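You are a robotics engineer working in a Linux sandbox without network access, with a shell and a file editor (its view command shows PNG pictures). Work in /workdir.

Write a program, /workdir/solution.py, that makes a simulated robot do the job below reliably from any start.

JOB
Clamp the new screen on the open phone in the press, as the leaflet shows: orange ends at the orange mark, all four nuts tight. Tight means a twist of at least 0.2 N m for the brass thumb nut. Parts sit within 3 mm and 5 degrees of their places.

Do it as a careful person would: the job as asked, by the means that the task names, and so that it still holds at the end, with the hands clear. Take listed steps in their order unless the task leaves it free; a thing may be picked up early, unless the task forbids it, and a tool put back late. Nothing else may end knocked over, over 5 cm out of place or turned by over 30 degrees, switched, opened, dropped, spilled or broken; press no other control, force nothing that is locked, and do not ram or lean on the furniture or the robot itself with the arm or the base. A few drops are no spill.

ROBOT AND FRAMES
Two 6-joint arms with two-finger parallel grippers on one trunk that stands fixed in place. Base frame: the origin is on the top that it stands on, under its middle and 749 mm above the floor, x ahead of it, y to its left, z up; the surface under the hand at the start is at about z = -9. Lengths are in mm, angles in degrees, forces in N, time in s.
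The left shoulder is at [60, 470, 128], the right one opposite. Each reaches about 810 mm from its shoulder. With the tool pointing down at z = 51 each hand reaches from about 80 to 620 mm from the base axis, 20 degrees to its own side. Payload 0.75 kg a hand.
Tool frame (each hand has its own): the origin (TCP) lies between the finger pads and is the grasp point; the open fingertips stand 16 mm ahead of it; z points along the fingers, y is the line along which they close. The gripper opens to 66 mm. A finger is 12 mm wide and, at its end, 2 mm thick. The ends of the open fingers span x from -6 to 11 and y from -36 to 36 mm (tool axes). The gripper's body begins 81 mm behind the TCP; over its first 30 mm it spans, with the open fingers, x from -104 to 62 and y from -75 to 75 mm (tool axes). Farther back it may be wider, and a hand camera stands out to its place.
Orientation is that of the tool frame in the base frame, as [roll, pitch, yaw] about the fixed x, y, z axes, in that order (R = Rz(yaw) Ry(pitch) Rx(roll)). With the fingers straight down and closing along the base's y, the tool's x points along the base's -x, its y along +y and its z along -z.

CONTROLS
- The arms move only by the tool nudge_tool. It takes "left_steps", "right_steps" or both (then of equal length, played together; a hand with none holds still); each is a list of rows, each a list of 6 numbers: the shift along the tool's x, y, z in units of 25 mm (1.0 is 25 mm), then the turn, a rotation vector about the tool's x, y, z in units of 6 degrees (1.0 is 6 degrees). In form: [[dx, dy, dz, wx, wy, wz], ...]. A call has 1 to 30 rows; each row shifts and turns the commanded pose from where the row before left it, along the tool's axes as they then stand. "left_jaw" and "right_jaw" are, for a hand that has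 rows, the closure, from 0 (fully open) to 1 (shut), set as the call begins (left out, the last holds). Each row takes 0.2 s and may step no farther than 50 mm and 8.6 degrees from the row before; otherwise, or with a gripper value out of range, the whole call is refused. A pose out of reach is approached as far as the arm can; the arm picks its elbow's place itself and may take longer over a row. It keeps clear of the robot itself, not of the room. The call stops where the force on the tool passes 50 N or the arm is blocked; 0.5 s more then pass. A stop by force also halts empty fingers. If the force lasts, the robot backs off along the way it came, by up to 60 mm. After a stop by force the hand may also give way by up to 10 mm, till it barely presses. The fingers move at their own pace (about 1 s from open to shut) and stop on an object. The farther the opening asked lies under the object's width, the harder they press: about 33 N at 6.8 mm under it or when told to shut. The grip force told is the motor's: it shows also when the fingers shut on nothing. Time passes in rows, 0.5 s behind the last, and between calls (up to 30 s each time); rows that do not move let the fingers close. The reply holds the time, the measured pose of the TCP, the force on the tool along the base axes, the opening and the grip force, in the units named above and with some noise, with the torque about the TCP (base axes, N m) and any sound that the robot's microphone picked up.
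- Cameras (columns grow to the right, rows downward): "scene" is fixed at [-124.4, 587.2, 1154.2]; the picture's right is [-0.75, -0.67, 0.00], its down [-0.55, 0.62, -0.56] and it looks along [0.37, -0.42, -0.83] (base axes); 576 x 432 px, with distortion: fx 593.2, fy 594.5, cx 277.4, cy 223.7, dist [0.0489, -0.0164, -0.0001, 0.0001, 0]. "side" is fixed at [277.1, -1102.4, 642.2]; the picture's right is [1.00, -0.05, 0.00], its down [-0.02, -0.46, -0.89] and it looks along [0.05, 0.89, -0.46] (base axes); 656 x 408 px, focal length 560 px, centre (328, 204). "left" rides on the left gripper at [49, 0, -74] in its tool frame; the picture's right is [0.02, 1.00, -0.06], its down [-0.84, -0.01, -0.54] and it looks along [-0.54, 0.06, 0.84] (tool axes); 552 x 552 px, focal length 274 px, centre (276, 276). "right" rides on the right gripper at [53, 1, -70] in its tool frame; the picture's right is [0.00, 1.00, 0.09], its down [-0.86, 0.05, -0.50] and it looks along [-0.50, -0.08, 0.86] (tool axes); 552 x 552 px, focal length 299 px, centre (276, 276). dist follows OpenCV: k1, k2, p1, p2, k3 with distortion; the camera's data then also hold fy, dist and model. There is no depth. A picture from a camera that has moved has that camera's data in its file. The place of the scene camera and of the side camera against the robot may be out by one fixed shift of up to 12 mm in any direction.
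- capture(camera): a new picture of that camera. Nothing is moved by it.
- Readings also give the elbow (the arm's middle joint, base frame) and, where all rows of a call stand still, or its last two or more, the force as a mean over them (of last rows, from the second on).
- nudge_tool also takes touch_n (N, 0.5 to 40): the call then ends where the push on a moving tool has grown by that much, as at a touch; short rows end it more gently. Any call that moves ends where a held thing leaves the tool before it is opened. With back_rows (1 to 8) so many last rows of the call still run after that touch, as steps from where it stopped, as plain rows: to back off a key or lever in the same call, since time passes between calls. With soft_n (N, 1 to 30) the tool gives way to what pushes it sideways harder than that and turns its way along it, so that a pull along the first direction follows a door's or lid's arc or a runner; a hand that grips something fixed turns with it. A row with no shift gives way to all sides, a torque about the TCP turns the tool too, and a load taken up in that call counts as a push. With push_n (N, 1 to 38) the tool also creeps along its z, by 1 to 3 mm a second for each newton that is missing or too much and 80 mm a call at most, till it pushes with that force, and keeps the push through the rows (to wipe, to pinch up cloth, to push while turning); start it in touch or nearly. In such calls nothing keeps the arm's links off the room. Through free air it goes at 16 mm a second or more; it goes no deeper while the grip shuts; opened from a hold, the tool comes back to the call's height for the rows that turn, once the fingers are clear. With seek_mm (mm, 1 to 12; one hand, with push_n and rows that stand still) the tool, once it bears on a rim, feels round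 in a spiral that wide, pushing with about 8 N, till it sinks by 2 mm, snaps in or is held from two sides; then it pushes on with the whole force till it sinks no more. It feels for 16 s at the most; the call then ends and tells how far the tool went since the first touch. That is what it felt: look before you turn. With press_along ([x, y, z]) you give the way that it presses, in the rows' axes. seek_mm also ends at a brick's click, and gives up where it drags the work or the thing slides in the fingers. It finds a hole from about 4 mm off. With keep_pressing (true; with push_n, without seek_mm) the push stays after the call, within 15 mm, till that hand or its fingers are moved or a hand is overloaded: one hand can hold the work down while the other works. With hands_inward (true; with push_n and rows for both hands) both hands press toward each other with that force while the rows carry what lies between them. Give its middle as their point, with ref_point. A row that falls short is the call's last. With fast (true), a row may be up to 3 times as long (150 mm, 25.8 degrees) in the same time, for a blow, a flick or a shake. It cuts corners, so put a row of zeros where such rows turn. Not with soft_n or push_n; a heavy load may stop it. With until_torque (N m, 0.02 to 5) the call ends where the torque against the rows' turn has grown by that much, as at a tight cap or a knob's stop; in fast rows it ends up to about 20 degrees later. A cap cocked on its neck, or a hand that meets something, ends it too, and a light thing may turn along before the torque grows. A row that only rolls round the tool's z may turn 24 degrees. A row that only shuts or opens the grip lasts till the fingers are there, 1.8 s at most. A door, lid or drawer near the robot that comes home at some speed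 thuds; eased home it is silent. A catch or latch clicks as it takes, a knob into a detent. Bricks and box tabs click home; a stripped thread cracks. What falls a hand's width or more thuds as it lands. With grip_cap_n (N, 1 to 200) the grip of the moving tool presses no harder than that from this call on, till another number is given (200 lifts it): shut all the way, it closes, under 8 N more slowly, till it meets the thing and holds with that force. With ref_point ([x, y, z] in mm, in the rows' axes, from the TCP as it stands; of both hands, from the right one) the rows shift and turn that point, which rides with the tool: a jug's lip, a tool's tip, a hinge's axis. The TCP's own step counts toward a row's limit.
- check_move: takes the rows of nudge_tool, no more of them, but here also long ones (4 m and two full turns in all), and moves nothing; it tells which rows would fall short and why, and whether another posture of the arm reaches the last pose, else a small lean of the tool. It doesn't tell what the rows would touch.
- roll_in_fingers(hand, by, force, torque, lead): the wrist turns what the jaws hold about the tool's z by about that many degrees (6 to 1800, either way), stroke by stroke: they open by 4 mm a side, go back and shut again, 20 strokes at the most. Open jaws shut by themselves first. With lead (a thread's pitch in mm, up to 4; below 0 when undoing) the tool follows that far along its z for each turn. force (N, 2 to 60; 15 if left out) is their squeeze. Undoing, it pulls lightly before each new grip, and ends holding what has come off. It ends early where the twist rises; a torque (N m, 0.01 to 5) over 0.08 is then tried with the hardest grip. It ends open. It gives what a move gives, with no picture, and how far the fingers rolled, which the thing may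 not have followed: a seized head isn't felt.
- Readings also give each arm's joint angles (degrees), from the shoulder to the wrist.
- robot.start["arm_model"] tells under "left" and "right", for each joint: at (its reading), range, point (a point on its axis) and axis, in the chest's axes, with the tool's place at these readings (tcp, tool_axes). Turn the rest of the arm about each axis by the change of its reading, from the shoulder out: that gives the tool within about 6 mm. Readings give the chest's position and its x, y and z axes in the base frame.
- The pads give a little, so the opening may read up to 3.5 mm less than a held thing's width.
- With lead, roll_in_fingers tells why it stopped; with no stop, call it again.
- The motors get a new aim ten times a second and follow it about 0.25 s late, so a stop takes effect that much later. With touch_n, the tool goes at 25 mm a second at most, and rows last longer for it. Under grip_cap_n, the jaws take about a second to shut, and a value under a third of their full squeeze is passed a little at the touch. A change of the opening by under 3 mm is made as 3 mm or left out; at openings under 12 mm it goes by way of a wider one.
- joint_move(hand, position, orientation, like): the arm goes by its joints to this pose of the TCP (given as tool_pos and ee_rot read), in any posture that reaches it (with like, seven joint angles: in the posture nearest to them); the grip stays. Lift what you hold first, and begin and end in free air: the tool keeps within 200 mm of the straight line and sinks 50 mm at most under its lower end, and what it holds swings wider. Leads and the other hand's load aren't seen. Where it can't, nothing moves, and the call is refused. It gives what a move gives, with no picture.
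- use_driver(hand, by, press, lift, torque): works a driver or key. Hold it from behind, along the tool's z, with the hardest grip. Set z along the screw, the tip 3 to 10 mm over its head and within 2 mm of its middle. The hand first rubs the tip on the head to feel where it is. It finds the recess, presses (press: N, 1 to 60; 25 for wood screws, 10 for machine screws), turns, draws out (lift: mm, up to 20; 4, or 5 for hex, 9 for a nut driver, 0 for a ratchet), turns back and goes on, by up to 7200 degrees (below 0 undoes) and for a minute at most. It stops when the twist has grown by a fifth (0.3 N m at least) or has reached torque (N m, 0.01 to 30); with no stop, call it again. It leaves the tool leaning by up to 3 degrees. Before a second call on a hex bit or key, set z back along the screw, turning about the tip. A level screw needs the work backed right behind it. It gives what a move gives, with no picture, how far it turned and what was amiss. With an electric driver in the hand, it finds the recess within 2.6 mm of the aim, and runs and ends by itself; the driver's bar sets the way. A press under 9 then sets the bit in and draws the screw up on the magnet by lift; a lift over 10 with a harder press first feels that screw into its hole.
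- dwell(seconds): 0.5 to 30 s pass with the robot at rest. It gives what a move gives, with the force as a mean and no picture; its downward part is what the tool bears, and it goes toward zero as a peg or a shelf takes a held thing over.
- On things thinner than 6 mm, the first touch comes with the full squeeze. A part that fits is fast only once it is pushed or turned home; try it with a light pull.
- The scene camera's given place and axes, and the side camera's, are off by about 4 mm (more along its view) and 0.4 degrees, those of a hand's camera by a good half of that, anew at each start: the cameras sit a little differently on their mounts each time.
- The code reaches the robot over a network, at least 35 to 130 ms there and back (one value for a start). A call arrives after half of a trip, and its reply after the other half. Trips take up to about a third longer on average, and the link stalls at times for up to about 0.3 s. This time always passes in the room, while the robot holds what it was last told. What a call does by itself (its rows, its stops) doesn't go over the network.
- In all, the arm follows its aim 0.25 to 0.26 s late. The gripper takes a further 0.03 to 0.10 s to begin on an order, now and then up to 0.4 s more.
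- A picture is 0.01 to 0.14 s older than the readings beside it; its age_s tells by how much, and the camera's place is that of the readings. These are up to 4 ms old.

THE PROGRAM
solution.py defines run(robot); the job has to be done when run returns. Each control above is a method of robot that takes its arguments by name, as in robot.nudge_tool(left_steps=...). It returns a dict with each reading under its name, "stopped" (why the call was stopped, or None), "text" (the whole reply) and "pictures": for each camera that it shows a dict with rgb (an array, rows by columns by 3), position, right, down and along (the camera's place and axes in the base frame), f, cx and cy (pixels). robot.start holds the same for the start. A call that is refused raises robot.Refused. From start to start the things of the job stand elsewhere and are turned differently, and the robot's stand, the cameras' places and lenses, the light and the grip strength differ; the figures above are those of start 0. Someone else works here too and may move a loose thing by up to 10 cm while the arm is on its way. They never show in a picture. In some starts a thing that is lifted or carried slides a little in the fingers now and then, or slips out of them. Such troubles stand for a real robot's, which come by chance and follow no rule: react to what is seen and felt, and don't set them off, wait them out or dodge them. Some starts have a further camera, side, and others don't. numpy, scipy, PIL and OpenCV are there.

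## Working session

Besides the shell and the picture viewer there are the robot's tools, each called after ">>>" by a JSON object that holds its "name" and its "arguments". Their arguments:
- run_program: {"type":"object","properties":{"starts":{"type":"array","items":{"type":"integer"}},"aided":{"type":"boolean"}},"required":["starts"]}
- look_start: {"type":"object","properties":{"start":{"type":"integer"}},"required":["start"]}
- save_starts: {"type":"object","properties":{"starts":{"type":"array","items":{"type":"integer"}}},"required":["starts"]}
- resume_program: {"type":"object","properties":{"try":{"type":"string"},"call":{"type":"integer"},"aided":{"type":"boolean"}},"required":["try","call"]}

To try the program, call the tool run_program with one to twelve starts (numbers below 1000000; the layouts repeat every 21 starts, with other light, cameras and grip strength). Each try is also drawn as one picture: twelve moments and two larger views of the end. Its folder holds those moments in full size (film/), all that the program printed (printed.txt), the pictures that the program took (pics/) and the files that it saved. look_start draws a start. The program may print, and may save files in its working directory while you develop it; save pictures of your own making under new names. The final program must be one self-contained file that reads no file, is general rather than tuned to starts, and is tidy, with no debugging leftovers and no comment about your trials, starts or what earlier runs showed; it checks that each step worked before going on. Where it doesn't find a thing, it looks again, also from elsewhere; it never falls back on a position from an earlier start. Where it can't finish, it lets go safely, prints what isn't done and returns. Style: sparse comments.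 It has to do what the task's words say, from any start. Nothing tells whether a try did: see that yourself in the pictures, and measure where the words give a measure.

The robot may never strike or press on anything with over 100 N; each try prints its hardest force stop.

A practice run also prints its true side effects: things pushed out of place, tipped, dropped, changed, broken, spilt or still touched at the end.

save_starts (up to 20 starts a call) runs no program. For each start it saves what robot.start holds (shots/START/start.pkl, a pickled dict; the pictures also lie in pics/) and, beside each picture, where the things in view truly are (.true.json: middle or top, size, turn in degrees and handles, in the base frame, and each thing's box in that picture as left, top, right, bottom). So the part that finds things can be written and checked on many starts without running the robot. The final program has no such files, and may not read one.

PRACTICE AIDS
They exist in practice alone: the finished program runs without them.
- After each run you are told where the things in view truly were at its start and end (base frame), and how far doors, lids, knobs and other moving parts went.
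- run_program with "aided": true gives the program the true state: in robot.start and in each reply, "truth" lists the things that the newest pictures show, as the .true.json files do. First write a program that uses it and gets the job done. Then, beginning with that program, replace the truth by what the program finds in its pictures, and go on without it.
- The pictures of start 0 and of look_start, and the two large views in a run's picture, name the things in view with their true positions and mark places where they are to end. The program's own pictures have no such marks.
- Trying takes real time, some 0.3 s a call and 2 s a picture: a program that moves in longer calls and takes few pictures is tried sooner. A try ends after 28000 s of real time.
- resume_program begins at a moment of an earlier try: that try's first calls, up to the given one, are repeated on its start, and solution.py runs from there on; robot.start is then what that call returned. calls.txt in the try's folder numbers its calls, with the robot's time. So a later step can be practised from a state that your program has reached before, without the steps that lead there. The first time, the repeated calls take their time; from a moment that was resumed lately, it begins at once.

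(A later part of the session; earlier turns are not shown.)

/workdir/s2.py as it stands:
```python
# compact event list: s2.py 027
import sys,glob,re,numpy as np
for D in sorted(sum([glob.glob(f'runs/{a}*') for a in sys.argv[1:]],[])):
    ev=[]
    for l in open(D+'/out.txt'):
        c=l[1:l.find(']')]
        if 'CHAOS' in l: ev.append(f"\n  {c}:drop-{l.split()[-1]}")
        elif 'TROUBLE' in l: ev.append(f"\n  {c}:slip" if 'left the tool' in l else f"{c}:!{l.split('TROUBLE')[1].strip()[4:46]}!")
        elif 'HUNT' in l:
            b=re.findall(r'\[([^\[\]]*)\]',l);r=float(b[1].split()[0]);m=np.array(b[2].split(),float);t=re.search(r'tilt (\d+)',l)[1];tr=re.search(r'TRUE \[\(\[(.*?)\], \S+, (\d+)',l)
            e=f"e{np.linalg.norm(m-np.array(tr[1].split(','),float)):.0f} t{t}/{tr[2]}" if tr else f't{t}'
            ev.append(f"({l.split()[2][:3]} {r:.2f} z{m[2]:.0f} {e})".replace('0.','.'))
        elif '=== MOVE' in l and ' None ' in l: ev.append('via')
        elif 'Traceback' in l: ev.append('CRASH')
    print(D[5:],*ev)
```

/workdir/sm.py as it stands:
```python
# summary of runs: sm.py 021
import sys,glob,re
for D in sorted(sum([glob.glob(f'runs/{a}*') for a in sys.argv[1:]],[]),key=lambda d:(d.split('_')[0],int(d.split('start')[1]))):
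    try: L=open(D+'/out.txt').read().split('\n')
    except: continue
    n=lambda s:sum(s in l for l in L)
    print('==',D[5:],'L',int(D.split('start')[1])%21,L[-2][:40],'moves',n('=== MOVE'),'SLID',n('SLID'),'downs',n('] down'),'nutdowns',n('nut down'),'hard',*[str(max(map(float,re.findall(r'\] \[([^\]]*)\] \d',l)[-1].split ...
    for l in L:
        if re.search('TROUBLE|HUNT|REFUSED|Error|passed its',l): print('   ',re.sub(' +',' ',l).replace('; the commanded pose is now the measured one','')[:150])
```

>>> {"name": "run_program", "arguments": {"starts": [123,127,128,131,136,138], "aided": true}}

```text
start 123: the program ran to its end; ended at 2640 s after 1643 calls; force stops 0; side effects: none; picture: runs/029_start123/film.png
truly, at the start (base frame, mm): press base middle [377.0, -42.0, 32.0], turned -84.0 degrees; blue end nest middle [437.0, 163.0, 14.0], turned 124.0 degrees; blue end nest middle [443.0, 291.0, 14.0], turned 168.0 degrees; red bed block middle [203.0, 81.0, 3.0], turned -139.0 degrees; open phone body middle [476.0, -248.0, 14.0], turned -83.0 degrees; new screen middle [364.0, -255.0, 11.0], turned 97.0 degrees; green rubber pad middle [488.0, -1.0, 3.0], turned -84.0 degrees; pressure plate middle [283.0, -269.0, 13.0], turned 93.0 degrees; black cross bar middle [201.0, 361.0, 4.0], turned 96.0 degrees; black cross bar middle [174.0, -91.0, 4.0], turned -94.0 degrees; brass thumb nut middle [304.0, 99.0, 7.0], turned -44.0 degrees; brass thumb nut middle [117.0, 176.0, 7.0], turned 9.0 degrees; brass thumb nut middle [297.0, 173.0, 7.0], turned 156.0 degrees; brass thumb nut middle [391.0, 356.0, 7.0], turned -55.0 degrees; ribbed rest middle [368.0, -257.0, 5.0], turned -83.0 degrees; silver shield can middle [316.0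, -440.0, 12.0], turned -92.0 degrees
truly, at the end (base frame, mm): press base middle [378.0, -42.0, 32.0], turned -83.0 degrees; blue end nest middle [386.0, -104.0, 29.0], turned -83.0 degrees; blue end nest middle [371.0, 19.0, 29.0], turned 97.0 degrees; red bed block middle [378.0, -43.0, 18.0], turned 97.0 degrees; open phone body middle [379.0, -42.0, 26.0], turned -83.0 degrees; new screen middle [379.0, -42.0, 31.0], turned -83.0 degrees; green rubber pad middle [378.0, -42.0, 36.0], turned -83.0 degrees; pressure plate middle [379.0, -42.0, 43.0], turned -83.0 degrees; black cross bar middle [373.0, -3.0, 52.0], turned -83.0 degrees; black cross bar middle [382.0, -81.0, 52.0], turned 97.0 degrees; brass thumb nut middle [422.0, 2.0, 64.0], turned -80.0 degrees; brass thumb nut middle [334.0, -87.0, 64.0], turned -133.0 degrees; brass thumb nut middle [431.0, -76.0, 64.0], turned 27.0 degrees; brass thumb nut middle [325.0, -9.0, 64.0], turned 32.0 degrees; silver shield can middle [316.0, -440.0, 12.0], turned -92.0 degrees; white sim reader middle [314.0, -518.0, 12.0], turned -92.0 degrees

start 127: the program ran to its end; ended at 2647 s after 1581 calls; force stops 0; side effects: film carton was pushed out of place; picture: runs/029_start127/film.png
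truly, at the start (base frame, mm): press base middle [293.0, 77.0, 25.0], turned 93.0 degrees; blue end nest middle [183.0, -7.0, 8.0], turned -144.0 degrees; blue end nest middle [28.0, 316.0, 8.0], turned -161.0 degrees; red bed block middle [122.0, 88.0, -2.0], turned -69.0 degrees; open phone body middle [259.0, -181.0, 9.0], turned -90.0 degrees; new screen middle [342.0, -173.0, 7.0], turned 106.0 degrees; green rubber pad middle [417.0, 55.0, -2.0], turned -73.0 degrees; pressure plate middle [441.0, -162.0, 9.0], turned 115.0 degrees; black cross bar middle [252.0, 252.0, -2.0], turned -70.0 degrees; black cross bar middle [266.0, 438.0, -2.0], turned 32.0 degrees; brass thumb nut middle [205.0, 290.0, 1.0], turned 82.0 degrees; brass thumb nut middle [89.0, 340.0, 1.0], turned 159.0 degrees; brass thumb nut middle [358.0, 288.0, 1.0], turned 173.0 degrees; brass thumb nut middle [175.0, 377.0, 1.0], turned -23.0 degrees; green main board middle [401.0, -454.0, 7.0], turned -67.0 degrees; brown link board middle [326.0, -439.0, 5.0], turned -67.0 degrees
truly, at the end (base frame, mm): press base middle [294.0, 77.0, 25.0], turned 93.0 degrees; blue end nest middle [291.0, 135.0, 22.0], turned 93.0 degrees; blue end nest middle [297.0, 19.0, 22.0], turned -87.0 degrees; red bed block middle [294.0, 78.0, 11.0], turned -87.0 degrees; open phone body middle [293.0, 76.0, 19.0], turned 93.0 degrees; new screen middle [294.0, 77.0, 23.0], turned 93.0 degrees; green rubber pad middle [293.0, 78.0, 29.0], turned 93.0 degrees; pressure plate middle [294.0, 77.0, 35.0], turned -87.0 degrees; black cross bar middle [292.0, 114.0, 43.0], turned 93.0 degrees; black cross bar middle [296.0, 41.0, 43.0], turned 93.0 degrees; brass thumb nut middle [457.0, 137.0, 7.0],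 turned -2.0 degrees; brass thumb nut middle [89.0, 340.0, 1.0], turned 159.0 degrees; brass thumb nut middle [341.0, 43.0, 54.0], turned -122.0 degrees; brass thumb nut middle [175.0, 377.0, 1.0], turned -23.0 degrees; white sim reader middle [295.0, -494.0, 6.0], turned -67.0 degrees; brown link board middle [326.0, -439.0, 5.0], turned -67.0 degrees
Stopped, as a nut was not found. Not done: nut.

start 128: the program ran to its end; ended at 2465 s after 1621 calls; force stops 0; side effects: none; picture: runs/029_start128/film.png
truly, at the start (base frame, mm): press base middle [293.0, -19.0, 30.0], turned -97.0 degrees; blue end nest middle [429.0, 95.0, 12.0], turned -42.0 degrees; blue end nest middle [135.0, 58.0, 12.0], turned -101.0 degrees; red bed block middle [167.0, -40.0, 1.0], turned 106.0 degrees; open phone body middle [395.0, -260.0, 11.0], turned -97.0 degrees; new screen middle [309.0, -224.0, 9.0], turned 70.0 degrees; green rubber pad middle [429.0, -25.0, 1.0], turned -86.0 degrees; pressure plate middle [223.0, -199.0, 11.0], turned 73.0 degrees; black cross bar middle [312.0, 171.0, 1.0], turned 77.0 degrees; black cross bar middle [225.0, 306.0, 1.0], turned 176.0 degrees; brass thumb nut middle [83.0, 165.0, 4.0], turned 9.0 degrees; brass thumb nut middle [164.0, 178.0, 4.0], turned 24.0 degrees; brass thumb nut middle [136.0, 126.0, 4.0], turned 137.0 degrees; brass thumb nut middle [334.0, 230.0, 4.0], turned 131.0 degrees; leaflet middle [588.0, -30.0, 135.0], turned -91.0 degrees; ribbed rest middle [308.0, -227.0, 2.0], turned -105.0 degrees
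truly, at the end (base frame, mm): press base middle [294.0, -20.0, 30.0], turned -97.0 degrees; blue end nest middle [302.0, 44.0, 27.0], turned 83.0 degrees; blue end nest middle [287.0, -83.0, 27.0], turned -97.0 degrees; red bed block middle [294.0, -20.0, 16.0], turned 83.0 degrees; open phone body middle [294.0, -19.0, 24.0], turned -97.0 degrees; new screen middle [295.0, -19.0, 29.0], turned -97.0 degrees; green rubber pad middle [295.0, -18.0, 34.0], turned 83.0 degrees; pressure plate middle [295.0, -19.0, 42.0], turned 83.0 degrees; black cross bar middle [299.0, 20.0, 51.0], turned -97.0 degrees; black cross bar middle [289.0, -60.0, 51.0], turned -98.0 degrees; brass thumb nut middle [349.0, 15.0, 63.0], turned 79.0 degrees; brass thumb nut middle [239.0, -54.0, 63.0], turned -15.0 degrees; brass thumb nut middle [339.0, -66.0, 63.0], turned -103.0 degrees; brass thumb nut middle [249.0, 27.0, 63.0], turned -102.0 degrees; brown link board middle [276.0, -447.0, 8.0], turned -97.0 degrees; green main board middle [341.0, -496.0, 9.0], turned -97.0 degrees

start 131: the program ran to its end; ended at 1987 s after 1302 calls; force stops 0; side effects: none; picture: runs/029_start131/film.png
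truly, at the start (base frame, mm): press base middle [235.0, 20.0, 23.0], turned 13.0 degrees; blue end nest middle [276.0, 169.0, 6.0], turned -60.0 degrees; blue end nest middle [431.0, 215.0, 6.0], turned 56.0 degrees; red bed block middle [468.0, 352.0, -5.0], turned 97.0 degrees; open phone body middle [316.0, -234.0, 6.0], turned 103.0 degrees; new screen middle [389.0, -196.0, 4.0], turned -77.0 degrees; green rubber pad middle [468.0, -3.0, -5.0], turned -68.0 degrees; pressure plate middle [474.0, -165.0, 6.0], turned -65.0 degrees; black cross bar middle [314.0, 454.0, -5.0], turned 16.0 degrees; black cross bar middle [162.0, 182.0, -5.0], turned 19.0 degrees; brass thumb nut middle [81.0, 298.0, -2.0], turned -80.0 degrees; brass thumb nut middle [151.0, 318.0, -2.0], turned -52.0 degrees; brass thumb nut middle [267.0, 232.0, -2.0], turned -111.0 degrees; brass thumb nut middle [303.0, 278.0, -2.0], turned 74.0 degrees; ribbed rest middle [391.0, -194.0, -3.0], turned -73.0 degrees; frame glue carton middle [593.0, 412.0, 29.0], turned -115.0 degrees
truly, at the end (base frame, mm): press base middle [236.0, 19.0, 23.0], turned 12.0 degrees; blue end nest middle [176.0, 6.0, 20.0], turned -168.0 degrees; blue end nest middle [296.0, 32.0, 20.0], turned 13.0 degrees; red bed block middle [235.0, 19.0, 9.0], turned 13.0 degrees; open phone body middle [236.0, 18.0, 17.0], turned 13.0 degrees; new screen middle [236.0, 19.0, 22.0], turned 13.0 degrees; green rubber pad middle [237.0, 19.0, 27.0], turned 12.0 degrees; pressure plate middle [237.0, 18.0, 35.0], turned 12.0 degrees; black cross bar middle [274.0, 28.0, 43.0], turned 13.0 degrees; black cross bar middle [198.0, 10.0, 43.0], turned -168.0 degrees; brass thumb nut middle [187.0, 58.0, 55.0], turned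 -147.0 degrees; brass thumb nut middle [284.0, -20.0, 55.0], turned 61.0 degrees; brass thumb nut middle [208.0, -36.0, 55.0], turned -94.0 degrees; brass thumb nut middle [263.0, 75.0, 55.0], turned -78.0 degrees; white sim reader middle [306.0, -512.0, 3.0], turned -70.0 degrees; silver shield can middle [277.0, -431.0, 3.0], turned -70.0 degrees

start 136: the program ran to its end; ended at 2250 s after 1343 calls; force stops 0; side effects: none; picture: runs/029_start136/film.png
truly, at the start (base frame, mm): press base middle [369.0, -19.0, 33.0], turned -95.0 degrees; blue end nest middle [263.0, 168.0, 15.0], turned -81.0 degrees; blue end nest middle [539.0, 241.0, 15.0], turned -168.0 degrees; red bed block middle [434.0, 342.0, 3.0], turned 85.0 degrees; open phone body middle [242.0, -192.0, 13.0], turned 77.0 degrees; new screen middle [339.0, -213.0, 11.0], turned 83.0 degrees; green rubber pad middle [482.0, -45.0, 3.0], turned -95.0 degrees; pressure plate middle [436.0, -222.0, 13.0], turned -98.0 degrees; black cross bar middle [237.0, -1.0, 4.0], turned -176.0 degrees; black cross bar middle [395.0, 131.0, 4.0], turned 98.0 degrees; brass thumb nut middle [127.0, 241.0, 7.0], turned 162.0 degrees; brass thumb nut middle [265.0, 281.0, 7.0], turned -3.0 degrees; brass thumb nut middle [384.0, 261.0, 7.0], turned -125.0 degrees; brass thumb nut middle [455.0, 214.0, 7.0], turned 24.0 degrees; ribbed rest middle [337.0, -208.0, 4.0], turned -97.0 degrees; frame glue carton middle [613.0, 385.0, 45.0], turned -31.0 degrees
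truly, at the end (base frame, mm): press base middle [369.0, -19.0, 33.0], turned -95.0 degrees; blue end nest middle [364.0, -83.0, 30.0], turned -95.0 degrees; blue end nest middle [376.0, 45.0, 30.0], turned 85.0 degrees; red bed block middle [369.0, -18.0, 18.0], turned -95.0 degrees; open phone body middle [371.0, -18.0, 26.0], turned -95.0 degrees; new screen middle [370.0, -18.0, 31.0], turned -95.0 degrees; green rubber pad middle [369.0, -18.0, 37.0], turned -95.0 degrees; pressure plate middle [370.0, -19.0, 45.0], turned 85.0 degrees; black cross bar middle [366.0, -59.0, 53.0], turned -95.0 degrees; black cross bar middle [373.0, 21.0, 53.0], turned -95.0 degrees; brass thumb nut middle [127.0, 241.0, 7.0], turned 162.0 degrees; brass thumb nut middle [265.0, 281.0, 7.0], turned -3.0 degrees; brass thumb nut middle [326.0, 104.0, 14.0], turned -7.0 degrees; brass thumb nut middle [455.0, 214.0, 7.0], turned 24.0 degrees; brown link board middle [290.0, -440.0, 10.0], turned -79.0 degrees; green main board middle [364.0, -474.0, 11.0], turned -79.0 degrees
Stopped, as a nut could not be fitted. Not done: nut.

start 138: the program ran to its end; ended at 4896 s after 3348 calls; force stops 0; side effects: none; picture: runs/029_start138/film.png
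truly, at the start (base frame, mm): press base middle [178.0, -31.0, 26.0], turned -72.0 degrees; blue end nest middle [312.0, -35.0, 8.0], turned -69.0 degrees; blue end nest middle [391.0, 355.0, 8.0], turned -170.0 degrees; red bed block middle [223.0, 160.0, -4.0], turned -1.0 degrees; open phone body middle [434.0, -217.0, 8.0], turned 104.0 degrees; new screen middle [353.0, -229.0, 5.0], turned -77.0 degrees; green rubber pad middle [415.0, 6.0, -4.0], turned -99.0 degrees; pressure plate middle [272.0, -255.0, 7.0], turned 93.0 degrees; black cross bar middle [98.0, 319.0, -3.0], turned -23.0 degrees; black cross bar middle [109.0, 132.0, -3.0], turned -88.0 degrees; brass thumb nut middle [343.0, 133.0, 0.0], turned 58.0 degrees; brass thumb nut middle [244.0, 359.0, 0.0], turned -172.0 degrees; brass thumb nut middle [295.0, 213.0, 0.0], turned 64.0 degrees; brass thumb nut middle [288.0, 272.0, 0.0], turned -111.0 degrees; frame glue carton middle [546.0, 431.0, 28.0], turned -86.0 degrees; leaflet middle [579.0, 12.0, 123.0], turned -89.0 degrees
truly, at the end (base frame, mm): press base middle [178.0, -31.0, 26.0], turned -72.0 degrees; blue end nest middle [198.0, -91.0, 23.0], turned -72.0 degrees; blue end nest middle [158.0, 29.0, 23.0], turned 108.0 degrees; red bed block middle [178.0, -31.0, 11.0], turned -73.0 degrees; open phone body middle [178.0, -31.0, 19.0], turned -72.0 degrees; new screen middle [178.0, -31.0, 24.0], turned -72.0 degrees; green rubber pad middle [178.0, -31.0, 30.0], turned 108.0 degrees; pressure plate middle [179.0, -31.0, 37.0], turned -72.0 degrees; black cross bar middle [190.0, -70.0, 46.0], turned 108.0 degrees; black cross bar middle [165.0, 7.0, 46.0], turned -72.0 degrees; brass thumb nut middle [238.0, -54.0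, 58.0], turned 91.0 degrees; brass thumb nut middle [118.0, -8.0, 58.0], turned 86.0 degrees; brass thumb nut middle [143.0, -85.0, 58.0], turned -174.0 degrees; brass thumb nut middle [213.0, 23.0, 58.0], turned 72.0 degrees; brown link board middle [310.0, -445.0, 5.0], turned -66.0 degrees; white sim reader middle [274.0, -503.0, 6.0], turned -66.0 degrees
```

```bash
cd /workdir; python3 sm.py 029 | grep '^==' | cut -c1-200; python3 s2.py 029 | cut -c1-300 | head -60
```

```text
== 029_start123 L 18 [1643] cpu 210 t 2639.9 moves 26 SLID 5 downs 14 nutdowns 5 hard .35 .36 .45 .36 .34 .38 .36 .38 
== 029_start127 L 1 [1581] cpu 312 t 2647.1 moves 35 SLID 1 downs 14 nutdowns 1 hard .4 .38 Stopped, as a nut was not found. Not done: nut.
== 029_start128 L 2 [1621] cpu 177 t 2464.7 moves 25 SLID 6 downs 15 nutdowns 4 hard .31 .29 .32 .39 .3 .43 .34 .4 .3 .29 .31 .27 .28 .35 .26 .34 .41 
== 029_start131 L 5 [1302] cpu 134 t 1986.7 moves 21 SLID 5 downs 14 nutdowns 4 hard .37 .31 .3 .33 .35 .32 .31 .27 .3 .29 .3 .32 .27 .29 .35 .3 .37 .37 
== 029_start136 L 10 [1343] cpu 292 t 2250.3 moves 17 SLID 2 downs 15 nutdowns 0 hard Stopped, as a nut could not be fitted. Not done: nut.
== 029_start138 L 12 [3348] cpu 310 t 4895.8 moves 54 SLID 5 downs 14 nutdowns 69 hard .4 .36 .0 .37 .37 .4 .37 .37 .44 
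029_start123 via 
  376:drop-bar (bar .78 z13 e3 t171/9) 
  486:drop-nut (nut .74 z21 e3 t1/0) 518:!nut cannot be made out in the hand! 553:!nut cannot be made out in the hand! (nut .69 z3 e5 t4/180) 
  591:drop-nut (nut .71 z7 e4 t2/0) 652:!nut has shifted in the fingers! 
  852:drop-nut (nut .71 z9 e209 t18/90) via via 1258:!nut is not where it was! (nut .38 z65 e248 t160/90) (nut .29 z3 e370 t73/90) (nut .34 z12 e364 t57/90) (nut .39 z11 e245 t79/90) (nut .56 z13 e1 t92/90) (nut .37 z14 e2 t90/90) (nut .33 z14 e2 t89/90) (nut .45 z13 e2 t88/90) via via via
029_start127 
  387:drop-bar (bar .84 z-0 e4 t178/0) (bar .81 z-0 e3 t176/0) 
  609:drop-nut (nut .40 z48 e158 t43/90) (nut .44 z5 e9 t53/90) (nut .30 z16 e11 t121/90) (nut .33 z7 e11 t118/90) via 654:!nut is not where it was! (nut .29 z0 e11 t70/90) (nut .31 z-0 e10 t75/90) (nut .29 z12 e8 t106/90) (nut .32 z9 e8 t109/90) via 699:!nut is not where it was! (nut .30 z5 e3 t28/
029_start128 
  368:drop-bar (bar .74 z2 e6 t1/0) 
  402:drop-bar (bar .79 z1 e4 t179/0) 
  915:drop-nut (nut .73 z2 e166 t5/0) 
  947:slip (nut .74 z5 e90 t2/0) 
  1229:drop-nut (nut .67 z-0 e119 t4/179) (nut .70 z2 e118 t6/179) 1264:!nut has been moved! 
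  1286:drop-nut (nut .59 z52 e5 t13/180) 1319:!fingers do not get round the nut! 1342:!fingers do not get round the nut! 1362:!fingers do not get round the nut! 1382:!fingers do not get round the nut! 
  1414:drop-nut (nut .64 z50 e5 t4/180)
029_start131 89:!bed has been moved! 96:!bed has been moved! 
  373:drop-bar (bar .69 z20 e4 t155/24) (bar .71 z21 e4 t156/24) 
  417:drop-bar (bar .67 z22 e5 t25/155) (bar .67 z22 e5 t26/155) 491:!bar is not where it was! (bar .74 z4 e5 t8/7) 
  557:drop-nut (nut .79 z0 e5 t0/0) 
  587:slip (nut .77 z-0 e6 t4/0) 
  987:drop-nut (nut .80 z0 e5 t1/0)
029_start136 
  369:drop-bar (bar .78 z4 e3 t179/0) 437:!fingers do not get round the bar! 458:!fingers do not get round the bar! 479:!fingers do not get round the bar! 502:!fingers do not get round the bar! 
  531:drop-bar (bar .78 z53 e4 t0/0) 599:!nut has been moved! 
  621:drop-nut (nut .48 z15 e3 t90/90) (nut .48 z14 e3 t86/90) (nut .43 z-0 e160 t58/90) (nut .32 z26 e172 t111/90) (nut .44 z14 e3 t90/90) (nut .43 z14 e3 t85/90) (nut .42 z-4 e154 t61/90) (nut .32 z25 e175 t114/90) (nut .53 z25 e447 t148/90) (nut .50 z24 e434 t148/90) 765:!nut is not where it was!
029_start138 89:!bed has been moved! 
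  387:drop-bar (bar .81 z-2 e4 t180/180) (bar .81 z-2 e3 t0/180) 
  789:drop-nut (nut .67 z49 e2 t2/0) 
  832:drop-nut (nut .65 z-2 e4 t4/180) (nut .64 z-3 e4 t1/180) 932:!nut does not go onto its stud! 1022:!nut does not go onto its stud! (nut .68 z-2 e2 t4/180) 1110:!nut does not go onto its stud! (nut .63 z-2 e2 t0/180) 1200:!nut does not go onto its stud! 1231:!fingers do not get round the nut! 13
```

```bash
cd /workdir && ls && wc -l src/*.py && cat build.py
```

```text
ba.py
bd.py
build.py
c1.py
c2.pkl
c2.py
c3.py
c4.py
c5.pkl
c5.py
c6.py
c7.py
c8.py
carton.pkl
chaos.py
cl.py
cl2.py
d1.pkl
d1.py
d2.py
d3.py
d4.pkl
d4.py
dev.py
e1.py
e2.py
e3.py
e4.py
ed.py
fl.sh
h1.py
hooks.py
k1.py
k2.py
kin.py
lay.py
layouts.pkl
lg.sh
lint.py
m1.pkl
m1.py
m2.pkl
m2.py
m3.pkl
m3.py
m4.py
m5.py
m6.py
m7.py
mont.py
mv.py
n1.pkl
n1.py
n2.py
n3.py
p1.py
p2.py
pics
pv.py
r1.py
rp.py
rp1.log
runs
s1.py
s2.py
shots
show_truth.py
sm.py
solution.py
src
src_v1
start0
state.py
t1.py
t2.pkl
t2.py
t3.py
t4.py
t5.pkl
t5.py
t6.py
t7.py
t8.py
t9.py
ty.py
v
x1.py
x2.py
x3.py
x4.py
x5.py
x6.py
xlib.py
   80 src/a_geom.py
  103 src/b_shape.py
  156 src/b_tparts.py
   47 src/c_kin.py
  143 src/d_view.py
  236 src/e_arm.py
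   64 src/f_world.py
  226 src/g_find.py
  178 src/h_plan.py
  689 src/i_job.py
 1922 total
import glob,sys
s=''.join(open(f).read() for f in sorted(glob.glob('/workdir/src/*.py')))
if len(sys.argv)>1:
    for f in sys.argv[2:]: s+='\n'+open(f).read()
    s+=open('/workdir/hooks.py').read()
else: s=''.join(l for l in s.splitlines(True) if not l.lstrip().startswith('dbg('))
open('/workdir/solution.py','w').write(s.rstrip()+'\n');compile(s,'s','exec')
```

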